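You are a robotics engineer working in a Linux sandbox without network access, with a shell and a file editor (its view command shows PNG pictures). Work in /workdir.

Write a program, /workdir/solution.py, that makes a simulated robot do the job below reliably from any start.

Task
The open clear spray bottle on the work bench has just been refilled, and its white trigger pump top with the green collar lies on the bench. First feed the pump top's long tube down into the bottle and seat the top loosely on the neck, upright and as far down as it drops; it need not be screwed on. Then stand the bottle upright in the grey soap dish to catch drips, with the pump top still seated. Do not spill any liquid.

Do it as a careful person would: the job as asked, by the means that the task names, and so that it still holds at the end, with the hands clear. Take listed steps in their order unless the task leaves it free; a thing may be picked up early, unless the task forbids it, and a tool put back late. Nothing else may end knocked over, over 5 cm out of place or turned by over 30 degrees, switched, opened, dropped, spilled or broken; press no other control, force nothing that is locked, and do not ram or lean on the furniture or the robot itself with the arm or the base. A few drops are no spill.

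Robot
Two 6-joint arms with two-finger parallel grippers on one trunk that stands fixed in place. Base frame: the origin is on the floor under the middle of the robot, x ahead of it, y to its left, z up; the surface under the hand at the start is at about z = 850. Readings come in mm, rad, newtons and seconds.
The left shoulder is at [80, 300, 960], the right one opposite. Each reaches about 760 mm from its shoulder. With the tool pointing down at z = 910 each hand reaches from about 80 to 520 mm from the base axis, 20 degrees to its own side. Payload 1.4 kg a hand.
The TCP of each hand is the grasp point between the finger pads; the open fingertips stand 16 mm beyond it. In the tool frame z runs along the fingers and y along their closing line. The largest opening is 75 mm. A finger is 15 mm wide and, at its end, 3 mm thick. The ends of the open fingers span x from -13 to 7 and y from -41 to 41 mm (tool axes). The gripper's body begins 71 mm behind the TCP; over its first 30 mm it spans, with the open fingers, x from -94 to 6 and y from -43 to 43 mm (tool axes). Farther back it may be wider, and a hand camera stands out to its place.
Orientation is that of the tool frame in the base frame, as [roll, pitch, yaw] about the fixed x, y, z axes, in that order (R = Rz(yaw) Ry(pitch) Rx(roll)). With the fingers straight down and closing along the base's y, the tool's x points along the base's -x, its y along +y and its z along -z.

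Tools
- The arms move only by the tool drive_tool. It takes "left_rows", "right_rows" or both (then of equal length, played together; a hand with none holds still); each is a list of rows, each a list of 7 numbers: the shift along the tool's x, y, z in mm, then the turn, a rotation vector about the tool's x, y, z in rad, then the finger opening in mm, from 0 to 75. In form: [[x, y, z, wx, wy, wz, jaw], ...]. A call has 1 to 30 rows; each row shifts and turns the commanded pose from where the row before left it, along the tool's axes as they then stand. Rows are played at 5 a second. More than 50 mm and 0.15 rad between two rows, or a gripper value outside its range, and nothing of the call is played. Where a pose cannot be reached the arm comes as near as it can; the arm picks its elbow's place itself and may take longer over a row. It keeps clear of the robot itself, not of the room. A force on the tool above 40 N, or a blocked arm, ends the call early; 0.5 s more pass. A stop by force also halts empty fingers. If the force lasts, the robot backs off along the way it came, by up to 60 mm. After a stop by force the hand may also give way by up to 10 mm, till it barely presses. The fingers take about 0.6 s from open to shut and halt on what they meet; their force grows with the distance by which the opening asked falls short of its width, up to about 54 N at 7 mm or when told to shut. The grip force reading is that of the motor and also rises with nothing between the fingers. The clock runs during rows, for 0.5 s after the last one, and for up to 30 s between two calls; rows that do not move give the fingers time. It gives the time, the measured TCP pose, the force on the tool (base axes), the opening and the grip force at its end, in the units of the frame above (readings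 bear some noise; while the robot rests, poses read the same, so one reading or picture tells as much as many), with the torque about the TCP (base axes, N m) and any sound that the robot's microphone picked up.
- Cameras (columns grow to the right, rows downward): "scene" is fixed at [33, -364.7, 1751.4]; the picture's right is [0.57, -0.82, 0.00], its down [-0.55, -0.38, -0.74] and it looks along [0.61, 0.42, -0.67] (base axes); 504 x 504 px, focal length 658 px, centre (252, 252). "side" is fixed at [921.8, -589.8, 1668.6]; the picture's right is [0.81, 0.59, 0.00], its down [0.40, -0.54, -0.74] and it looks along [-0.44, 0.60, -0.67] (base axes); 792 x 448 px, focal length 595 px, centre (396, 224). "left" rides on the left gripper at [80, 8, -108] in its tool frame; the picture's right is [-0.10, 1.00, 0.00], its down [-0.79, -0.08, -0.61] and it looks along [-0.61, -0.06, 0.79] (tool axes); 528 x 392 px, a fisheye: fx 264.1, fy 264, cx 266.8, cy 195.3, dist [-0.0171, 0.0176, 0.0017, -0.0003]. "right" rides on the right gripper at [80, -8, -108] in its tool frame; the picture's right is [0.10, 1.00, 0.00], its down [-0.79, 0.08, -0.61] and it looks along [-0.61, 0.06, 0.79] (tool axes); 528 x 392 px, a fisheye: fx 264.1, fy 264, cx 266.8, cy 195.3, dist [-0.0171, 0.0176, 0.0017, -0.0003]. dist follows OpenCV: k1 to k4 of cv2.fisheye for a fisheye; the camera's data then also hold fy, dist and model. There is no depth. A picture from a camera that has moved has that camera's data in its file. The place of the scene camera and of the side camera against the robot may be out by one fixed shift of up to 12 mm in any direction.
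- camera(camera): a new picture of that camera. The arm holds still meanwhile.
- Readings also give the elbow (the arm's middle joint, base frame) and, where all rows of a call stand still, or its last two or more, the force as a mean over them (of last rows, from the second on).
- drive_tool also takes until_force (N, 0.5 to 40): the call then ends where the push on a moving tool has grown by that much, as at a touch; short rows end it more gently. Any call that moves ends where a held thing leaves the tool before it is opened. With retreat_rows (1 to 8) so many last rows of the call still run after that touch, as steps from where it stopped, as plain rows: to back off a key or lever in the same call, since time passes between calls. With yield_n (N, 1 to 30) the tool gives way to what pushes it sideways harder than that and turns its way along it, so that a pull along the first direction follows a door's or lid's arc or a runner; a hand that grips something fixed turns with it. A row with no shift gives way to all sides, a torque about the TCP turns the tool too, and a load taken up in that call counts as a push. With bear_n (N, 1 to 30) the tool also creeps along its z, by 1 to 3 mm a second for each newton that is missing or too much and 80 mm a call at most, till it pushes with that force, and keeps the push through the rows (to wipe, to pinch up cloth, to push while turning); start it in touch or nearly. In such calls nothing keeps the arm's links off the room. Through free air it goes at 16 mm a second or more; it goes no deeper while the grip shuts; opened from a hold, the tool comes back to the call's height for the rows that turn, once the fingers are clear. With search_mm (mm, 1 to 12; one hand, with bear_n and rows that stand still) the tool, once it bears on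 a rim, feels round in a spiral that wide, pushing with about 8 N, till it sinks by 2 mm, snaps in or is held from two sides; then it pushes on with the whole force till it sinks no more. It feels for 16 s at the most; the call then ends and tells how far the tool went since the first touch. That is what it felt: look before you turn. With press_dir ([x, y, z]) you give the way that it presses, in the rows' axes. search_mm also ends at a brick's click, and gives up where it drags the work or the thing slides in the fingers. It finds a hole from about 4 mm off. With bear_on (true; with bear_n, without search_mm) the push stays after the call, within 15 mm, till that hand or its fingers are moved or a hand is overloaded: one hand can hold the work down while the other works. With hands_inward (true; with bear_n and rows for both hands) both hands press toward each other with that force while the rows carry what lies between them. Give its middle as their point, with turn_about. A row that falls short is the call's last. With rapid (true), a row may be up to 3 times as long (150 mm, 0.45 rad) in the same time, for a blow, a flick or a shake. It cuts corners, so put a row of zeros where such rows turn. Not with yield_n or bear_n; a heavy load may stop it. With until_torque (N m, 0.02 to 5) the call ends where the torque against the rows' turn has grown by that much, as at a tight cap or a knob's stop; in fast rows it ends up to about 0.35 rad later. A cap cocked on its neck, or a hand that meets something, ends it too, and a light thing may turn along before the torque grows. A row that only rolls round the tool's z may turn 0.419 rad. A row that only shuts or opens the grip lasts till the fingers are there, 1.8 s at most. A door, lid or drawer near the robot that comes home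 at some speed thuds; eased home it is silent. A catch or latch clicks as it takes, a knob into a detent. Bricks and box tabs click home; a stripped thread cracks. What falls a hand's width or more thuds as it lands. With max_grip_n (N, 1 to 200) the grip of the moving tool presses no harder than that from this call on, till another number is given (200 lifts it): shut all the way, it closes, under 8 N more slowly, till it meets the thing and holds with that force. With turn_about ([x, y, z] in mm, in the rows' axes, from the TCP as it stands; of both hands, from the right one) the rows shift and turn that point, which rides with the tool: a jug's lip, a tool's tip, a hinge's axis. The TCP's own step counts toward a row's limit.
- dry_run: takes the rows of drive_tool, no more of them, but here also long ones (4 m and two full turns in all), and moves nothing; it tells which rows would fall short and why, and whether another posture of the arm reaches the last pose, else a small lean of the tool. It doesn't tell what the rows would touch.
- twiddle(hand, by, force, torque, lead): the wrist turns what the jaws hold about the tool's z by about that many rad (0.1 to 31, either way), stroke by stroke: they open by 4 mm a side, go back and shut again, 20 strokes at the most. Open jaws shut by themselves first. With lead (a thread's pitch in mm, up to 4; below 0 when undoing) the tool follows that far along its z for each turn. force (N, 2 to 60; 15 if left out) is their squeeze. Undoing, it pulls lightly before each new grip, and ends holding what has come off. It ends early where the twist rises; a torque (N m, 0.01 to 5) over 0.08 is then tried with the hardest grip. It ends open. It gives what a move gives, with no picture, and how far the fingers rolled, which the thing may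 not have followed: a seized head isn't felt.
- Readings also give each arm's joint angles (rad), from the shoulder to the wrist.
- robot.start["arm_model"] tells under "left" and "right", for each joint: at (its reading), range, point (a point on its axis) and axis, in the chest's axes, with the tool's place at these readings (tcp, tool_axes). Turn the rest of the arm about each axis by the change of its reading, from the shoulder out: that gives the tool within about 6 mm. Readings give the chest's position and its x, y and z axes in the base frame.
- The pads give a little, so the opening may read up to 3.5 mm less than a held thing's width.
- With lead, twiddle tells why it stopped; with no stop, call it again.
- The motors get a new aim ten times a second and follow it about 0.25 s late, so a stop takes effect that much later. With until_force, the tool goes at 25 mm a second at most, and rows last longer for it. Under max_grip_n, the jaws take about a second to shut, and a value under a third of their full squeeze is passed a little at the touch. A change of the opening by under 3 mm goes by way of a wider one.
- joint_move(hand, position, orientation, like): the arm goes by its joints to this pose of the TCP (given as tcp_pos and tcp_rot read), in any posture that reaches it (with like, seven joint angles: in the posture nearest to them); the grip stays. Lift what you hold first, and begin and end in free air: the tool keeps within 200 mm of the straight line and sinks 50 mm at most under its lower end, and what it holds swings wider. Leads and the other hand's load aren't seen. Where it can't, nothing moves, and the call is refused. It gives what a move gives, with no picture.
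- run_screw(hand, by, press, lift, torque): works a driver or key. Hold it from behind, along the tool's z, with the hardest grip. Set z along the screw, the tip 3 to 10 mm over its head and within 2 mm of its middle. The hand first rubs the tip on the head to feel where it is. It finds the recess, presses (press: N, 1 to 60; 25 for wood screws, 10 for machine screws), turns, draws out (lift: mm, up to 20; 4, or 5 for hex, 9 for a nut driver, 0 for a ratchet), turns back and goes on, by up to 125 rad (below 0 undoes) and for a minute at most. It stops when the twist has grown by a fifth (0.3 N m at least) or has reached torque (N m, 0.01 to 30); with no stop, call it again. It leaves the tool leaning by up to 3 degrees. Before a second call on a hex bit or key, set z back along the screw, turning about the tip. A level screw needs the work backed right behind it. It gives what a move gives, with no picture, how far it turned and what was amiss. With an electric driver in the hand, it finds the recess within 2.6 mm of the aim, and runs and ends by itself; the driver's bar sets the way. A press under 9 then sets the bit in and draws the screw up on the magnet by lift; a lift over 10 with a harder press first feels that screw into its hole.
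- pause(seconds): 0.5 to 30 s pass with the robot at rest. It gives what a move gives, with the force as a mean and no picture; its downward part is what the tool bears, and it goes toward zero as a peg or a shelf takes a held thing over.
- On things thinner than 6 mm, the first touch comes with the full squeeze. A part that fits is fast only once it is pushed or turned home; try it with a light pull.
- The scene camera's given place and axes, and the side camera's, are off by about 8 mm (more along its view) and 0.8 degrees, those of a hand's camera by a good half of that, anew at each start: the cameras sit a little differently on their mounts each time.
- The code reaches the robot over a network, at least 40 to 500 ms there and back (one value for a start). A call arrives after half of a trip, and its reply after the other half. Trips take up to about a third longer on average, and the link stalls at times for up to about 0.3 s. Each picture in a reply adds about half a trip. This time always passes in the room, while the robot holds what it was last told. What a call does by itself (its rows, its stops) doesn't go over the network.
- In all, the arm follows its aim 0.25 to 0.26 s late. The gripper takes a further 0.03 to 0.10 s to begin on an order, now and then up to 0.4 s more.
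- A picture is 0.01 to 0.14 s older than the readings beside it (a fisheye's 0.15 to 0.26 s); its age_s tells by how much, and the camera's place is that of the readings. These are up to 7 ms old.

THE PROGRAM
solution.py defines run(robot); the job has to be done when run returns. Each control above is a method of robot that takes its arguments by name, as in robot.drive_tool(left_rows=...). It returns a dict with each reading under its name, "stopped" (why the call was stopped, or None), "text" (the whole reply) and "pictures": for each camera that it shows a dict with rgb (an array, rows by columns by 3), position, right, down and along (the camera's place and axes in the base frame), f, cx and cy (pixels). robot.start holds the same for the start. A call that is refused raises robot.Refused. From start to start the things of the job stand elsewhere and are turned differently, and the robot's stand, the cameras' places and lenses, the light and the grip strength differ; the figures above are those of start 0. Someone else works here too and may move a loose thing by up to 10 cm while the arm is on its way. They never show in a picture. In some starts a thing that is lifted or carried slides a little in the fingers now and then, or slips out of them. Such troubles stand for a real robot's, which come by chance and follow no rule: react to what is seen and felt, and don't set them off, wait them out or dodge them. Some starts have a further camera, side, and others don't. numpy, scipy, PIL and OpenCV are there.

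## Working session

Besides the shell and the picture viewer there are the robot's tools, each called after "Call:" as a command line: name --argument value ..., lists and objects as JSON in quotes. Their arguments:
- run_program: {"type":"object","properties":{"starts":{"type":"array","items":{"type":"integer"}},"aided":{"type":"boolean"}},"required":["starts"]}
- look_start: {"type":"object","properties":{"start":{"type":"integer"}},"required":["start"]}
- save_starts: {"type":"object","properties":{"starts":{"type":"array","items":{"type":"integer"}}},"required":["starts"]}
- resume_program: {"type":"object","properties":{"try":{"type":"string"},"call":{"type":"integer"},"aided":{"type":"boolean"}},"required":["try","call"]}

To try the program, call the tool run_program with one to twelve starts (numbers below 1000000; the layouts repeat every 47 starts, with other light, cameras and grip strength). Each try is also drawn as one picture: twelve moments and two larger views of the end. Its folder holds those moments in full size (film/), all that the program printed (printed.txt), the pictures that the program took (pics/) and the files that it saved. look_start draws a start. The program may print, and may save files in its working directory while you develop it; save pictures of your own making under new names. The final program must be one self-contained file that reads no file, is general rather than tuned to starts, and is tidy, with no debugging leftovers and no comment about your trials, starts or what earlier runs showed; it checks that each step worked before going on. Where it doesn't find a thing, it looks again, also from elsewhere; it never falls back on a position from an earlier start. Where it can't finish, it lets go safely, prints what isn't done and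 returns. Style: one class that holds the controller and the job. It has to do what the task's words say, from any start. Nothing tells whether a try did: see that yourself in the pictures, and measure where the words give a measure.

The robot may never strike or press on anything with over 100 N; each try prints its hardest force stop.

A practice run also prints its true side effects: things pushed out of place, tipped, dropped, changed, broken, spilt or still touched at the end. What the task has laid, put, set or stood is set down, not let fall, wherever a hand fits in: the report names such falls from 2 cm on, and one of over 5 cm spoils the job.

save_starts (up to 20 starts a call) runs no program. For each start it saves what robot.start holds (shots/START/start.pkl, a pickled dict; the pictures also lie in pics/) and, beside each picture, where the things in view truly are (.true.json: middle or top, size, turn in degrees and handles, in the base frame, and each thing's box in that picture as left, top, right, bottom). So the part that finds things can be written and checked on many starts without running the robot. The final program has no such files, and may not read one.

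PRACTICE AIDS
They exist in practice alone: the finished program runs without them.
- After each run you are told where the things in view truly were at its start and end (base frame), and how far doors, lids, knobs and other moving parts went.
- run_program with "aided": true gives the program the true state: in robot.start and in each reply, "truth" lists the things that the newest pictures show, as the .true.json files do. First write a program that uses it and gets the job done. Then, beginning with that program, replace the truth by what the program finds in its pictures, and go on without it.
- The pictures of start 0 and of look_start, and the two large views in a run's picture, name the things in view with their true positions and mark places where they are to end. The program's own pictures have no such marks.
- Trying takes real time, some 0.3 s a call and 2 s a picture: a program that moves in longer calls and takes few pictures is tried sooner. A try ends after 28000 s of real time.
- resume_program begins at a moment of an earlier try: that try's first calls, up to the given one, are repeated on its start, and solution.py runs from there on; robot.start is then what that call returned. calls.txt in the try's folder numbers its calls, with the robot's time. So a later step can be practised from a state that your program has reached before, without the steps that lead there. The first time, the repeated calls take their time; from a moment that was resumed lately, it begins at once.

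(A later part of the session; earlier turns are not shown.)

```bash
cd /workdir && sed -n 800,1180p solution.py
```

```text
            rolled = turn @ self.turned("z", np.arange(0, 360, 10))[:, :3, :3]
            fitness = ndimage.uniform_filter1d(self.rate("head", views, place, rolled), 3, mode="wrap")
            guesses.append(self.frame(place, self.turn_of(rolled[fitness.argmax()])))
        return guesses

    def search(self, thing, views, low, high):
        """Poses and matches for the likeliest places of a thing between two corners."""
        places = np.mgrid[tuple(slice(a, b + 1, 9.0) for a, b in zip(low, high))].reshape(3, -1).T
        if thing == "top":
            green = sum(self.sample(view, "spot", self.project(view, places)) for view in views)
            places = places[green.argsort()[-8000:]]
        rating, found = self.rate(thing, views, places, np.eye(3)), []
        for _ in range(4):
            if rating.max() < 0.3 or any(match > CLEAR_MATCH for _, match in found):
                break
            place = places[rating.argmax()]
            rating[norm(places - place, axis=1) < 45] = 0
            found += [self.fit(thing, views, guess, SPREAD[thing])
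                      for guess in self.first_guesses(thing, views, place)]
        return found

    def note(self, thing, found):
        """Adopt the best of some poses and matches, if it is good enough."""
        pose, match = max(found, key=lambda entry: entry[1], default=(None, 0))
        if match > FAIR_MATCH:
            self.where[thing] = pose
            if thing == self.held:
                change = inv(self.pose(self.holder)) @ pose @ inv(self.holds[thing])
                self.holds = {part: change @ hold for part, hold in self.holds.items()}
                self.follow_hand()
        return match > FAIR_MATCH

    def locate(self, thing, views, low=(230, -650, BENCH), high=(900, 550, BENCH)):
        """Find a loose thing where it was last seen, or else between two corners."""
        found = []
        if thing in self.where:
            found.append(self.fit(thing, views, self.where[thing], SPREAD[thing]))
        if not found or found[0][1] < CLEAR_MATCH:
            found += self.search(thing, views, low, high)
        return self.note(thing, found)

    def shape_of(self, thing):
        return "cap" if thing == "top" and self.tube_depth() > 120 else thing

    def confirm(self, thing, views, refine=True):
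        """Check that a loose thing is still where it was, and refine its pose."""
        shape, before = self.shape_of(thing), self.where[thing]
        pose, match = self.fit(shape, views, before, SPREAD[thing])
        distance, angle = self.apart(pose, before)
        if match < FAIR_MATCH or distance > STRAY[thing] or angle > 0.35:
            raise RuntimeError(f"the {thing} is not seen where it was")
        if refine:
            self.where[thing] = self.fit(shape, views, before, FINE_SPREAD[thing])[0]

    def grip_has_changed(self):
        return abs(self.gap(self.holder) - WIDTH[self.held]) > 4.5

    def pivot_of(self, hold):
        """How far the tube of a held top is turned toward the camera, in degrees."""
        return self.heading_of((-hold[0, 2], hold[2, 2]))

    def has_pivoted(self):
        return (self.held == "top"
                and abs(self.pivot_of(self.holds["top"]) - self.pivot_of(inv(self.grip))) > 12)

    def bottle_has_sunk(self):
        """Whether a held bottle has slid so far that it stands on the bench or in the dish."""
        if self.held != "bottle" or self.where["bottle"][2, 3] > BENCH + 16:
            return False
        distance, angle = self.apart(inv(self.holds["bottle"]), self.grip)
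        return distance > 16 or angle > 0.35 or self.grip_has_changed()

    def check_hold(self, views):
        """Measure how the held thing now sits between the fingers, where it may slide or pivot."""
        thing, tool, found = self.held, self.pose(self.holder), []
        shape, may_have_slid = self.shape_of(thing), thing == "bottle" or self.grip_has_changed()
        if self.gap(self.holder) < 15:
            raise RuntimeError(f"the {thing} has slipped from the fingers")
        for pivot, slide in self.combinations(PIVOTS if shape == "top" else [0],
                                              SLIDES if may_have_slid else [0]).T:
            start = tool @ self.turned("y", pivot) @ self.holds[thing] @ self.frame(-slide * UP)
            pose, match = self.fit(shape, views, start, SLIDE_SPREAD if slide else HOLD_SPREAD[shape])
            found.append((pose, match - abs(pivot) / 1200 - 0.03 * (slide > 0)))
            if match > CLEAR_MATCH:
                break
        if not self.note(thing, found):
            raise RuntimeError(f"the {thing} is not seen in the fingers")
        if self.bottle_has_sunk():
            raise RuntimeError("the bottle has slid down in the fingers")

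    def mirror_line(self, thing, view, side):
        """How far to the side of its expected place a round stretch's axis is seen."""
        name, values, heights, rings = ROUND[thing]
        axis = self.placed(self.where[thing], np.outer(heights, UP))
        points = axis[:, None] + np.outer(np.arange(-180, 181) / 5, side)
        colour = self.sample(view, name, self.project(view, points)).clip(*values)
        rise = ndimage.gaussian_filter(colour, (1.2, 3), order=(0, 1))
        rise /= np.hypot(rise, 0.002)
        rows, middles, leeway = np.ogrid[:len(heights), 120:241, -8:9]
        radii = np.int32(5 * np.interp(heights, *np.transpose(rings)[:2]))[rows] + leeway
        paired = np.maximum(rise[rows, middles - radii], 0) * np.maximum(-rise[rows, middles + radii], 0)
        offsets = np.arange(-60, 61) / 5
        return offsets[(paired.sum((0, 2)) / np.hypot(offsets, 9)).argmax()]

    def end_offset(self, thing, view, side):
        """How far to the side of its expected place the bottle's rim or the tube's tip is seen."""
        seen, _ = self.fit(thing, [view], self.where[thing], SIGHT_SPREAD[thing])
        return self.placed(seen - self.where[thing], {"bottle": RIM, "top": TUBE_TIP}[thing] * UP) @ side

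    def sight_neck(self, views, offset_of):
        """Correct the neck's place against the top by what each view shows across its sight."""
        sides = np.cross(UP, [(self.where["bottle"] - view["pose"])[:3, 3] for view in views])
        sides /= norm(sides, axis=1, keepdims=True)
        offsets = [offset_of("bottle", view, side) - offset_of("top", view, side)
                   for view, side in zip(views, sides)]
        correction = np.linalg.lstsq(sides, offsets, rcond=0.2)[0].clip(-7, 7)
        self.where["bottle"] = self.shifted(self.where["bottle"], correction)
        return correction

    def pooled(self, views, name, points):
        """A map's values at points, view by view, masked where a view does not show them."""
        pixels = [self.project(view, points) for view in views]
        return np.ma.array([self.sample(view, name, at) for view, at in zip(views, pixels)],
                           mask=[self.sample(view, "free", at) < 0.99
                                 for view, at in zip(views, pixels)])

    def find_bench_edge(self, views):
        """The bench begins where the green of the cabinet under it ends."""
        points = np.moveaxis(np.mgrid[200:640:5.0, -400:300:10.0, BENCH:BENCH + 1], 0, -1)[:, :, 0]
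        green = np.ma.median(self.pooled(views, "green", points), axis=(0, 2))
        self.bench_edge = points[(green[:-4] - green[4:]).argmax() + 2, 0, 0]

    def map_clutter(self, views):
        """Whatever else stands on the bench: columns that look coloured from all sides."""
        places = np.mgrid[self.bench_edge + 60:900:25, -650:551:25, BENCH + 12:BENCH + 240:25]
        balls = np.insert(np.moveaxis(places, 0, -1), 3, 18, axis=-1)
        tint = abs(self.pooled(views, "tint", balls[..., :3]))
        solid = (tint.count(0) >= 4) & (tint.min(0).filled(0) > 0.02)
        for thing, pose in self.where.items():
            solid &= self.gaps(balls, self.balls(thing, pose)) > SHADOW[thing]
        self.clutter = balls[np.logical_and.accumulate(solid, axis=2)]

    # ---------------------------------------------------------------- planning

    def tube_depth(self):
        """How far the tube is down the bottle; negative if it is not in the neck."""
        top = inv(self.where["bottle"]) @ self.where["top"]
        depth = RIM - self.placed(top, TUBE_TIP * UP)[2]
        return depth if norm(self.placed(top, (TUBE_TIP + depth) * UP) - RIM * UP) < 20 else -1

    def top_is_seated(self):
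        return self.tube_depth() > FULL_DEPTH - 8 and self.tilt_of(self.where["top"]) < 9

    def cargo(self, thing):
        """What moves when a thing is carried."""
        return ["bottle", "top"] if thing == "bottle" and self.tube_depth() > 0 else [thing]

    def effort(self, hand, poses, obstacles, opening=None, slant=0.6):
        """A cost for each pose that grows as reach or room runs out.

        It is infinite without either, or with one finger under the other, which could not let go.
        """
        slack, cost = self.slack(hand, poses), np.full(poses.shape[:-2], np.inf)
        reached = (slack > (0 if hand == self.holder else 0.08)) & (abs(poses[..., 2, 1]) < slant)
        room, height = self.clearance(hand, poses[reached], obstacles, opening)
        cost[reached] = np.where((room > 3) & (height > 0), 2 * np.maximum(25 - room, 0), np.inf)
        return cost + 100 * np.maximum(0.3 - slack, 0)

    def grips(self, hand, thing, pose):
        """The tool poses, in a thing's frame, at which a hand can take it, and their costs."""
        if thing == "top":
            spin, pitch, flip, depth = self.combinations(
                np.r_[-24:25:12, 74:107:8, -106:-73:8], range(-24, 17, 8), (0, 180), (10, 0, -3, -6))
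            sideways = abs(spin) > 45
            grips = self.backed(self.aimed(np.outer(-2 * sideways, UP), spin, pitch, flip), -depth)
            costs = np.minimum(abs(spin), 40) + abs(pitch) / 2 + flip / 10 + 2 * (10 - depth)
            hits_head = (depth > 0) | (pitch > 0) & (flip == 0)
            costs[np.where(sideways, hits_head, (depth < -3) | (pitch < -8))] = np.inf
        else:
            heading, pitch = self.combinations(range(0, 360, 6), (0, 10, -10, 20))
            grips, costs = self.backed(self.aimed(WAIST * UP, heading, pitch), -6), abs(pitch - 5) / 2
            if "top" in self.cargo(thing):
                head = self.balls("top", pose @ inv(self.where[thing]) @ self.where["top"])[:6]
                for opening in (WIDTH[thing], OPEN):
                    costs += self.effort(hand, pose @ grips, head, opening) / 2
        tools = pose @ grips
        tools = np.array([tools, self.raised(tools, 30), self.backed(tools, STANDOFF)])
        costs += self.effort(hand, tools, self.obstacles(self.cargo(thing)), OPENING[thing]).mean(0)
        return grips[costs < np.inf], costs[costs < np.inf]

    def ways(self, thing, courses, start=None):
        """For each course, a series of poses of a thing: the cost and the best hand and grip."""
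        obstacles = self.obstacles(self.cargo(thing))
        tables, choices = [np.full((len(courses), 1), np.inf)], [(None, None)]
        for hand in [self.holder] if self.held and start is None else SIDE:
            if self.held and start is None:
                grips, costs = inv(self.holds[thing])[None], 0
            else:
                grips, costs = self.grips(hand, thing, self.where[thing] if start is None else start)
            tools = courses[:, None] @ grips[:, None]
            tools = np.concatenate([tools, self.backed(tools[:, :, -1:], STANDOFF)], 2)
            tables.append(costs + self.effort(hand, tools, obstacles, OPENING[thing]).mean(2))
            choices += [(hand, grip) for grip in grips]
        table = np.hstack(tables)
        return table.min(1), [choices[index] for index in table.argmin(1)]

    @staticmethod
    def cheapest(thing, costs, choices, goals):
        """The plan with the least cost; None if there is no possible one."""
        if np.isfinite(costs).any():
            return Plan(thing, *choices[costs.argmin()], goals[costs.argmin()], costs.min())
        return None

    def feeding(self, heading, away, lean, depth):
        """Poses of the top with its tube so deep in the neck. At first it leans toward the arm."""
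        lean = lean * np.interp(depth, (25, 80, 140, 190), (1, 0.6, 0.3, 0))
        axes = self.turned("z", away) @ self.turned("y", -lean) @ self.turned("z", heading - away)
        below_rim = np.interp(depth, (4, 25), (0, 12))
        along = depth - below_rim + TUBE_TIP
        bend = np.interp(along, *np.transpose(RINGS["tube"])[[0, 4]])
        through = self.raised(self.shifted(axes, self.placed(self.where["bottle"], RIM * UP)), -below_rim)
        return through @ self.shifted(np.eye(4), -np.stack([bend, 0 * bend, along], -1))

    def bottle_bearings(self):
        return [self.bearing(hand, self.where["bottle"]) for hand in SIDE]

    def plan_feeding(self):
        """How to put the top on the bottle; the goal is a heading, a direction and a lean."""
        styles = self.combinations(range(0, 360, 8), self.bottle_bearings(), (0, 5, 9, 13))
        costs, choices = self.ways("top", self.feeding(*styles[..., None], [-HOVER, 80, 140, 210]))
        return self.cheapest("top", costs + styles[2] / 2, choices, styles.T)

    def unhandiness(self, thing, poses):
        """A cost for resting poses of a thing that are far from either arm or close to others."""
        balls = self.balls(thing, poses)
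        room = self.gaps(balls, self.obstacles(self.cargo(thing))).min(-1)
        reach = np.max([norm((poses[..., :3, 3] - self.arm_root(hand))[..., :2], axis=-1)
                        for hand in SIDE], axis=0)
        unsafe = (room < 15) | (balls[..., 0].min(-1) < self.bench_edge + 45)
        return np.maximum(reach - 540, 0) / 2 + np.maximum(70 - room, 0) + 1000 * unsafe

    def free_spots(self, thing):
        """Other poses in which a thing can safely rest on the bench and their costs, handiest first."""
        if thing == "bottle":
            rests = self.turned("z", np.arange(0, 360, 15))
        else:
            rests = np.concatenate([self.aimed(height * UP, np.arange(0, 360, 15), pitch, roll)
                                    for height, pitch, roll in TOP_RESTS])
        places = self.combinations(np.arange(max(self.bench_edge + 70, 470), self.bench_edge + 330, 30),
                                   range(-300, 301, 30), [BENCH]).T
        poses = self.shifted(rests, places[:, None]).reshape(-1, 4, 4)
        distances = norm((poses - self.where[thing])[:, :2, 3], axis=1)
        unmoved = norm(self.balls(thing, poses) - self.balls(thing, self.where[thing]), axis=2).max(1) < 40
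        costs = self.unhandiness(thing, poses) + distances / 10 + 1000 * unmoved
        best = costs.argsort()[:(costs < 1000).sum()]
        return poses[best], costs[best]

    def landings(self, poses):
        return self.raised(poses[:, None], [40, 0])

    def dish_goals(self):
        return self.raised(self.where["dish"], DISH_FLOOR) @ self.turned("z", [0, 180])

    def plan_into_dish(self):
        goals = self.dish_goals()
        return self.cheapest("bottle", *self.ways("bottle", self.landings(goals)), goals)

    def plan_shifting(self, thing):
        """How to put a thing on a handier spot, from which one grip takes it to its goal."""
        spots, unhandy = (values[:220 if thing == "bottle" else 650] for values in self.free_spots(thing))
        costs, choices = self.ways(thing, self.landings(spots))
        away, turn = self.combinations(self.bottle_bearings(), (0, 90, -90))
        goals = self.dish_goals() if thing == "bottle" else self.feeding(away + turn, away, 13, -HOVER)
        onward = [self.ways(thing, self.landings(spots), goal)[0] for goal in goals]
        return self.cheapest(thing, costs + unhandy + np.min(onward, 0, initial=200), choices, spots)

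    def plan_straightening(self):
        """Where to hold a pivoted top, and in that tool's frame the other hand's way with the tube."""
        hand, hold, side = self.holder, self.holds["top"], SIDE[self.holder]
        fork = self.backed(self.aimed((190, -190 * hold[1, 2], 0), 104 * side, 0, -90 * side), -10)
        pivots = np.linspace(self.pivot_of(hold), self.pivot_of(inv(self.grip)) - 3, 14)
        forks = self.frame(hold[:3, 3]) @ self.turned("y", pivots) @ fork
        *place, heading, pitch = self.combinations(
            range(330, 571, 40), range(-150, 151, 75), range(1100, 1351, 50), range(0, 61, 15),
            range(-60, 0, 15))
        tools = self.aimed(np.transpose(place), -heading * side, pitch)
        ends = np.vstack([forks[[0, -1]], self.backed(forks[[0, -1]], STANDOFF)])
        obstacles = self.obstacles() + [0, 0, 0, 20]
        costs = np.maximum(self.bench_edge + 90 - place[0], 0) / 5 + place[2] / 50 - pitch / 5
        costs += self.effort(hand, tools, obstacles)
        costs += self.effort(OTHER[hand], tools[:, None] @ ends, obstacles, OPEN, slant=0.9).mean(1)
        for tool in tools[costs.argsort()[:(costs < np.inf).sum()]]:
            holding_arm = self.arm_balls(hand, tool, WIDTH["top"])
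            if self.clearance(OTHER[hand], tool @ ends, holding_arm, OPEN)[0].min() > 3:
                return tool, forks
        return None

    def plan_next(self):
        """What to pick up next. Things are shifted only where the job's next step needs it."""
        if self.top_is_seated():
            return self.plan_into_dish() or self.plan_shifting("bottle")
        bottle, feeding = self.where["bottle"], self.plan_feeding()
        if feeding and (feeding.cost < 55 or self.tube_depth() > 0):
            return feeding
        if self.unhandiness("bottle", bottle) > self.free_spots("bottle")[1].min(initial=1000) + 20:
            return self.plan_shifting("bottle") or feeding or self.plan_shifting("top")
        plan = feeding or self.plan_shifting("top")
        in_the_way = norm((self.where["top"] - bottle)[:2, 3]) < 170
        return self.plan_shifting("bottle") if in_the_way and not plan else plan

    # ----------------------------------------------------------- looking round

    def tour(self, looks):
        """Both hands go through these looks and take a picture at each."""
        views = []
        for look in looks:
            goals = {hand: self.joints_for(hand, self.mirrored_look(hand, look)) for hand in SIDE}
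            self.drive({hand: self.commands(hand, self.arc(hand, self.read_joints(hand), goal, 47))
                        for hand, goal in goals.items()})
            views += self.look_with_both()
        return views

    def look_with_both(self):
        return [self.look(hand) for hand in SIDE]

    def park(self, hand):
        if hand != self.holder:
            self.jaw[hand] = OPEN
            self.travel(hand, self.mirrored_look(hand, SURVEY_LOOKS[-1]))

    def watch(self, hand, target, elevation, distance, heading=None, coming=()):
        """Aim a camera at a pose from about there, clear of the other hand's coming poses.

        After each setback it looks from another side.
        """
        if heading is None:
            heading = self.bearing(hand, target) - 15 * SIDE[hand]
        heading += (0, 30, -25)[self.setbacks % 3] * SIDE[hand]
        turn, rise, farther, nod = self.combinations(
            range(-80, 81, 10), range(-24, 17, 8), (1, 1.15, 1.35, 1.6, 2), (0, 8, -8))
        sight = self.aimed(target[:3, 3], heading + turn, elevation + rise)
        eyes = self.backed(sight, distance * farther)[:, :3, 3]
        poses = self.eye_pose(hand, eyes, heading + turn, elevation + rise + nod + 20)
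        coming = [self.pose(OTHER[hand]), *coming]
        other_arm = self.arm_balls(OTHER[hand], np.array([self.backed(coming[-1], STANDOFF), *coming]))
        costs = self.effort(hand, poses, np.vstack([self.obstacles(), *other_arm]) + [0, 0, 0, 20])
        costs += abs(turn) / 3 + abs(rise) + 50 * farther + abs(nod)
        beam = np.insert(np.linspace(self.backed(sight, 90)[:, :3, 3], eyes, 10), 3, 20, axis=-1)
        costs += 40 * (self.gaps(beam, np.vstack([self.obstacles(), other_arm[-1]])).min(0) < 0)
        if costs.min() < np.inf:
            self.travel(hand, poses[costs.argmin()])
        else:
            self.park(hand)

    def prepare(self):
        """Raise the hands, calibrate them and find the bench's edge."""
        self.drive({hand: self.line(pose, self.shifted(pose, (-40, 0, 100)), 40, 0.1)
                    for hand, pose in self.command.items()}, rest=0)
        views = self.tour(CALIBRATION_LOOKS + SURVEY_LOOKS)
        if self.calibrate(views) < 100:
            views = self.tour(FURTHER_LOOKS) + views
            self.calibrate(views)
        self.find_bench_edge(views)

    def locate_top(self, views):
        """Find the top on the bench, or else on the bottle."""
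        found = self.search("top", views, (self.bench_edge, -650, BENCH + 15), (900, 550, BENCH + 80))
        if not any(match > CLEAR_MATCH for _, match in found):
            seat = self.where["bottle"] @ self.frame(SEATED * UP)
            for hand in SIDE:
                self.watch(hand, seat, 8, 290)
            close = self.look_with_both()
            heading, height = self.combinations(range(0, 360, 45), (0, 16))
            for guess in self.raised(seat @ self.turned("z", heading), height):
                pose, match = self.fit("cap", close, guess, (4, 4, 6, 4, 4, 20))
                if match > 0.5:
                    found.append((pose, match + 0.1))
        return self.note("top", found)

    def survey(self):
        """Find the bottle, the dish, the top and the clutter, if need be from further places."""
```

```bash
cd /workdir && sed -n 1180,1530p solution.py
```

```text
        """Find the bottle, the dish, the top and the clutter, if need be from further places."""
        views = []
        for looks in (SURVEY_LOOKS, FURTHER_LOOKS):
            for hand in SIDE:
                self.park(hand)
            views += self.tour(looks)
            if self.locate("bottle", views) and self.locate("dish", views) and self.locate_top(views):
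                return self.map_clutter(views)
        raise RuntimeError("the bottle, the dish and the top are not all to be seen")

    def relocate_bottle(self):
        """Find the bottle anew while the top is held: roughly with the free hand, then with both."""
        views, watcher = [], OTHER[self.holder]
        for hand, turn in ((watcher, -30), (watcher, 20), (self.holder, 10)):
            middle = self.raised(self.where["bottle"], 100)
            self.watch(hand, middle, 36, 380, self.bearing(hand, middle) + turn * SIDE[hand])
            views.append(self.look(hand))
            if len(views) > 1 and not self.locate("bottle", views):
                raise RuntimeError("the bottle is not to be seen")

    # ----------------------------------------------------------------- the job

    @staticmethod
    def opening_for(thing, hold):
        """Taken from behind, the top leaves the fingers more room than taken from its side."""
        return 56.0 if thing == "top" and abs(hold[1, 0]) < 0.7 else OPENING[thing]

    def pick(self, plan):
        """Close in on a thing, checking that it stays where it is, and grip it."""
        thing, hand, grip = plan[:3]
        standoff = self.backed(self.where[thing] @ grip, STANDOFF)
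        middle = self.raised(self.where[thing], 110 * (thing == "bottle"))
        self.watch(OTHER[hand], middle, 30, 380, coming=[standoff, self.where[thing] @ grip])
        self.jaw[hand] = self.opening_for(thing, inv(grip))
        self.travel(hand, standoff)
        self.way_out = {hand: [standoff]}
        for distance in (35, 0, 0):
            self.confirm(thing, self.look_with_both())
            self.settle(hand, self.backed(self.where[thing] @ grip, distance), 1.5, step=12)
        if self.apart(self.pose(hand), self.where[thing] @ grip)[0] > 6:
            raise RuntimeError(f"the fingers do not get round the {thing}")
        self.set_jaw(hand, 0)
        self.held, self.holder, self.grip = thing, hand, grip
        self.way_out, self.taken_from = {}, self.where[thing]
        self.holds = {part: inv(self.pose(hand)) @ self.where[part] for part in self.cargo(thing)}
        if self.grip_has_changed():
            self.release()
            raise RuntimeError(f"the fingers did not close on the {thing}")

    def release(self):
        """Open the holding hand and draw it back."""
        hand, opening = self.holder, self.opening_for(self.held, self.holds[self.held])
        self.bear(hand, 0)
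        self.way_out, self.holder, self.held, self.holds = {}, None, None, {}
        self.set_jaw(hand, opening)
        self.slide(hand, self.backed(self.pose(hand), STANDOFF), step=14)

    def straighten(self, tool, forks):
        """Lead the tube of a pivoted top back with the other hand, as it may be caught at the camera."""
        hand, helper = self.holder, OTHER[self.holder]
        self.park(helper)
        self.travel(hand, tool)
        forks = self.pose(hand) @ forks
        self.travel(helper, self.backed(forks[0], STANDOFF))
        self.settle(helper, forks[0], 4)
        self.set_jaw(helper, 12)
        self.attempt(self.slide, helper, *forks)
        self.set_jaw(helper, OPEN)
        self.slide(helper, self.backed(self.pose(helper), STANDOFF))
        self.holds["top"] = inv(self.grip)
        self.check_hold(self.look_with_both())

    def lift(self, height):
        """Take the held thing's weight and raise it until its origin is so high over the bench."""
        if self.bottle_has_sunk():
            raise RuntimeError("the bottle is held too high up to be lifted")
        hand, missing = self.holder, BENCH + height - self.where[self.held][2, 3]
        self.bear(hand, sum(WEIGHT[thing] for thing in self.holds))
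        if missing > 0:
            self.settle(hand, self.raised(self.pose(hand), missing), 4, step=12)

    def holding(self, pose):
        """The tool pose that gives the held thing this pose."""
        return pose @ inv(self.holds[self.held])

    def lower(self, goal):
        """Set the held thing down; returns whether it came down all the way."""
        hand = self.holder
        self.settle(hand, self.holding(self.raised(goal, 16)), step=10)
        self.way_out = {hand: [self.raised(self.pose(hand), 10)]}
        self.slide(hand, self.holding(self.raised(goal, -5)), step=5)
        if self.where[self.held][2, 3] > goal[2, 3] + 8:
            self.check_hold(self.look_with_both())
        return self.where[self.held][2, 3] < goal[2, 3] + 8

    def ground(self):
        """Lower the held thing straight down until it rests on whatever is under it."""
        lowest = (self.balls(self.held, self.where[self.held]) @ [0, 0, 1, -1]).min()
        self.slide(self.holder, self.raised(self.pose(self.holder), BENCH - 4 - lowest), step=5)

    def seat_collar(self, heading, low_side):
        """Hook the tilted collar over the rim on one side, slide it about until it sinks and right it.

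        The tube's bend leaves more room for tilting toward the nozzle than away from it.
        """
        hand, slant = self.holder, 7 + 1.5 * np.cos(np.radians(low_side - heading))

        def tool_at(along, across, height, tilt=slant):
            edge = (self.turned("z", low_side) @ self.frame((along, across, height))
                    @ self.turned("y", tilt) @ self.turned("z", heading - low_side))
            rim = self.placed(self.where["bottle"], RIM * UP)
            return self.holding(self.shifted(edge, rim) @ self.frame(-COLLAR_EDGE * UP))

        for _ in range(3):
            self.settle(hand, tool_at(4, 0, 9), 1.5, step=6)
            if norm(self.sight_neck(self.look_with_both(), self.mirror_line)) < 1.2:
                break
        self.slide(hand, tool_at(4, 0, -3), step=3)
        for place in ((-6, 0, -6), (-3, 6, -7), (-3, -6, -7)):
            self.slide(hand, tool_at(*place), step=1.8)
            if self.tube_depth() > FULL_DEPTH - 11:
                break
        self.slide(hand, tool_at(-1, 0, -12, 2), tool_at(0, 0, -22, 0), step=3)

    def seat_top(self, heading):
        """Try to seat the collar from either end of the bottle's long axis, along which it tips least."""
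        hand, watcher = self.holder, OTHER[self.holder]
        along = heading + (self.heading_of(self.where["bottle"][:3, 0]) - heading + 90) % 180 - 90
        for _ in range(3):
            self.watch(watcher, self.raised(self.where["bottle"], RIM), -12, 220,
                       self.heading_of(self.pose(hand)[:3, 2]) - 80 * SIDE[watcher],
                       [self.raised(self.pose(hand), self.tube_depth() - FULL_DEPTH)])
            self.check_hold(self.look_with_both())
            for low_side in (along, along + 180):
                self.seat_collar(heading, low_side)
                if self.top_is_seated():
                    return
                self.lift(RIM - COLLAR_EDGE + 10)
            self.setbacks += 1

    def sight_tube(self, coming):
        """Look at the tube over the neck from three sides, clear of the holding hand's coming poses."""
        watcher, rim, views = OTHER[self.holder], self.raised(self.where["bottle"], RIM), []
        for elevation, turn, poses in ((-4, -40, ()), (-4, 25, ()), (14, -15, coming)):
            heading = self.bearing(watcher, rim) + turn * SIDE[watcher]
            self.watch(watcher, rim, elevation, 340, heading, poses)
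            views.append(self.look(watcher))
        self.confirm("bottle", views)
        self.check_hold(views + [self.look(self.holder)])
        self.sight_neck(views, self.end_offset)

    def feed_tube(self, plan):
        """Lead the tube down through the neck while the other hand watches."""
        hand, watcher = self.holder, OTHER[self.holder]

        def tool_at(depth):
            return self.holding(self.feeding(*plan.goal, depth))

        def advance_to(depth):
            depths = np.append(np.arange(max(self.tube_depth(), -HOVER) + 12, depth - 3, 12), depth)
            self.way_out = {hand: tool_at(np.linspace(depths[0] - 12, -HOVER, 15))}
            self.slide(hand, *tool_at(depths))
            if self.apart(self.pose(hand), tool_at(depth))[0] > 12:
                raise RuntimeError("the tube does not go down")
            self.settle(hand, tool_at(depth))

        self.park(watcher)
        self.travel(hand, tool_at(-HOVER))
        self.sight_tube(tool_at([80, FULL_DEPTH, -HOVER]))
        for depth in (-15, -8, 25, 90, 180):
            if depth > -15:
                watched = self.look(watcher)
                self.confirm("bottle", [watched], refine=False)
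                self.check_hold([watched, self.look(hand)])
            turn = self.tilt_of(inv(self.holds["top"]) @ inv(plan.grip))
            if turn > 6 and np.isinf(self.ways("top", self.feeding(*plan.goal, [[depth, 210]]))[0]):
                raise RuntimeError("the top has turned too far in the fingers")
            if depth <= 25:
                self.settle(hand, tool_at(min(depth, -8)), 1.2)
            elif self.tube_depth() < 0:
                raise RuntimeError("the tube is not in the neck")
            if depth > 0:
                advance_to(depth)

    def place_top(self):
        """Put the held top on the bottle, or lay it down handier if this grip does not allow that."""
        self.lift(110)
        self.check_hold(self.look_with_both())
        plan = self.plan_feeding()
        if not plan:
            return self.put_aside()
        if self.tube_depth() < 150:
            self.feed_tube(plan)
        self.seat_top(plan.goal[0])
        return self.release()

    def low_way(self, goal):
        """Poses that bring the held bottle over a goal, just high enough to pass what is there."""
        start = self.where["bottle"]
        way = np.array([start] + self.line(start, goal, 16, 0.06))
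        way = self.raised(way[:, None], BENCH + CARRY_HEIGHTS - way[:, None, 2, 3])
        room, _ = self.clearance(self.holder, self.holding(self.raised(way, -15)), self.obstacles())
        if not (room > 0).any(1).all():
            raise RuntimeError("the bottle has no clear way")
        return way[np.arange(len(way)), ndimage.maximum_filter1d((room > 0).argmax(1), 5)]

    def carry_bottle(self, goal, to_dish=False):
        """Bring the held bottle over a goal, with checks at each stage; returns the last pictures."""
        hand, way = self.holder, self.low_way(goal)
        self.watch(OTHER[hand], self.raised(goal, 60), 32, 360, coming=self.holding(way))
        for stage in np.split(way, 1 + np.flatnonzero(abs(np.diff(way[:, 2, 3])) > 1)) + [way[-1:]]:
            self.lift(stage[0, 2, 3] - BENCH)
            if self.where["bottle"][2, 3] < stage[0, 2, 3] - 13:
                raise RuntimeError("the bottle does not come up")
            views = self.look_with_both()
            self.check_hold(views)
            if to_dish and any(map(self.shows_dish, views)):
                self.confirm("dish", views)
            for stretch in np.array_split(stage, len(stage) // 4 + 1):
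                self.slide(hand, *self.holding(stretch))
                if self.grip_has_changed():
                    self.check_hold(self.look_with_both())
        return views

    def place_bottle(self):
        """Stand the held bottle in the dish, or on a handier spot if it is not ready for that."""
        plan = self.top_is_seated() and self.plan_into_dish()
        if not plan:
            return self.put_aside()
        in_dish = inv(self.where["dish"]) @ plan.goal
        self.confirm("dish", self.carry_bottle(plan.goal, to_dish=True))
        goal = self.where["dish"] @ in_dish
        self.settle(self.holder, self.holding(self.raised(goal, 28)), 3)
        if not self.lower(goal):
            raise RuntimeError("the bottle does not come down in the dish")
        return self.release()

    def put_aside(self):
        """Leave the held thing on a handier spot of the bench, or else where it came from.

        A top that has pivoted in the fingers is only straightened.
        """
        straightening = self.has_pivoted() and self.tube_depth() < 0 and self.plan_straightening()
        if straightening:
            self.straighten(*straightening)
        else:
            plan = self.plan_shifting(self.held)
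            self.put_down(plan.goal if plan else self.taken_from)
            self.release()

    def put_down(self, goal):
        """Set the held thing down; a top with its tube deep in the bottle stays there."""
        if self.held == "bottle":
            self.carry_bottle(goal)
            self.lower(goal)
        elif self.tube_depth() < 150:
            self.park(OTHER[self.holder])
            self.lift(RIM - TUBE_TIP + HOVER if self.tube_depth() > 0 else 110)
            self.travel(self.holder, self.holding(self.raised(goal, 50)))
            self.lower(goal)

    def bottle_is_in_dish(self):
        bottle = inv(self.where["dish"]) @ self.where["bottle"]
        return (norm(bottle[:2, 3]) < 18 and bottle[2, 3] < DISH_FLOOR + 8
                and self.tilt_of(bottle) < 4)

    def advance(self):
        """Move one thing. Returns True if a survey shows that nothing is left to do."""
        if self.held == "top" and self.tube_depth() < 0:
            self.relocate_bottle()
        elif not self.held:
            self.survey()
            if self.top_is_seated() and self.bottle_is_in_dish():
                return True
            plan = self.plan_next()
            if not plan:
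                raise RuntimeError("neither hand can take what is needed next")
            self.pick(plan)
        if self.held == "top":
            self.place_top()
        else:
            self.place_bottle()
        return False

    def recover(self, give_up_hold):
        """After a failed step, let go of what is lost or rests safely, or else back out."""
        if self.held and (self.gap(self.holder) < 15 or self.held == "top" and self.tube_depth() > 195):
            self.release()
        if self.held == "bottle" and not self.bottle_has_sunk():
            self.attempt(self.check_hold, self.look_with_both())
        if self.bottle_has_sunk():
            self.ground()
            self.release()
        way_out, self.way_out = self.way_out, {}
        for hand, poses in way_out.items():
            self.slide(hand, *poses)
        if self.held == "bottle":
            self.put_down(self.taken_from)
            self.release()
        elif self.held and give_up_hold:
            self.put_aside()

    def attempt(self, step, *arguments):
        """A step's result, or None after telling why it failed."""
        try:
            return step(*arguments)
        except (RuntimeError, ValueError, LookupError, cv2.error, self.robot.Refused) as trouble:
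            print(f"{step.__name__}: {trouble}")
            return None

    def work(self):
        """Go on until the job is seen to be done, or until it keeps failing."""
        self.prepare()
        failures = 0
        for _ in range(16):
            done = self.attempt(self.advance)
            if done:
                return True
            failures = failures + 1 if done is None else 0
            if failures:
                self.setbacks += 1
                self.attempt(self.recover, failures >= 2)
            if failures >= 5:
                break
        return False

    def run(self):
        """Do the job, leave the hands empty and clear, and tell what is not done."""
        done = self.attempt(self.work)
        if self.held:
            self.attempt(self.ground)
            self.attempt(self.release)
        for hand in SIDE:
            self.attempt(self.park, hand)
        if done:
            print("Done: the bottle stands in the dish with its top seated.")
        elif "top" in self.where and self.top_is_seated():
            print("Not done: the top is seated, but the bottle is not seen standing in the dish.")
        else:
            print("Not done: seating the top, and standing the bottle in the dish with it seated.")


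def run(robot):
    SprayBottleJob(robot).run()
```

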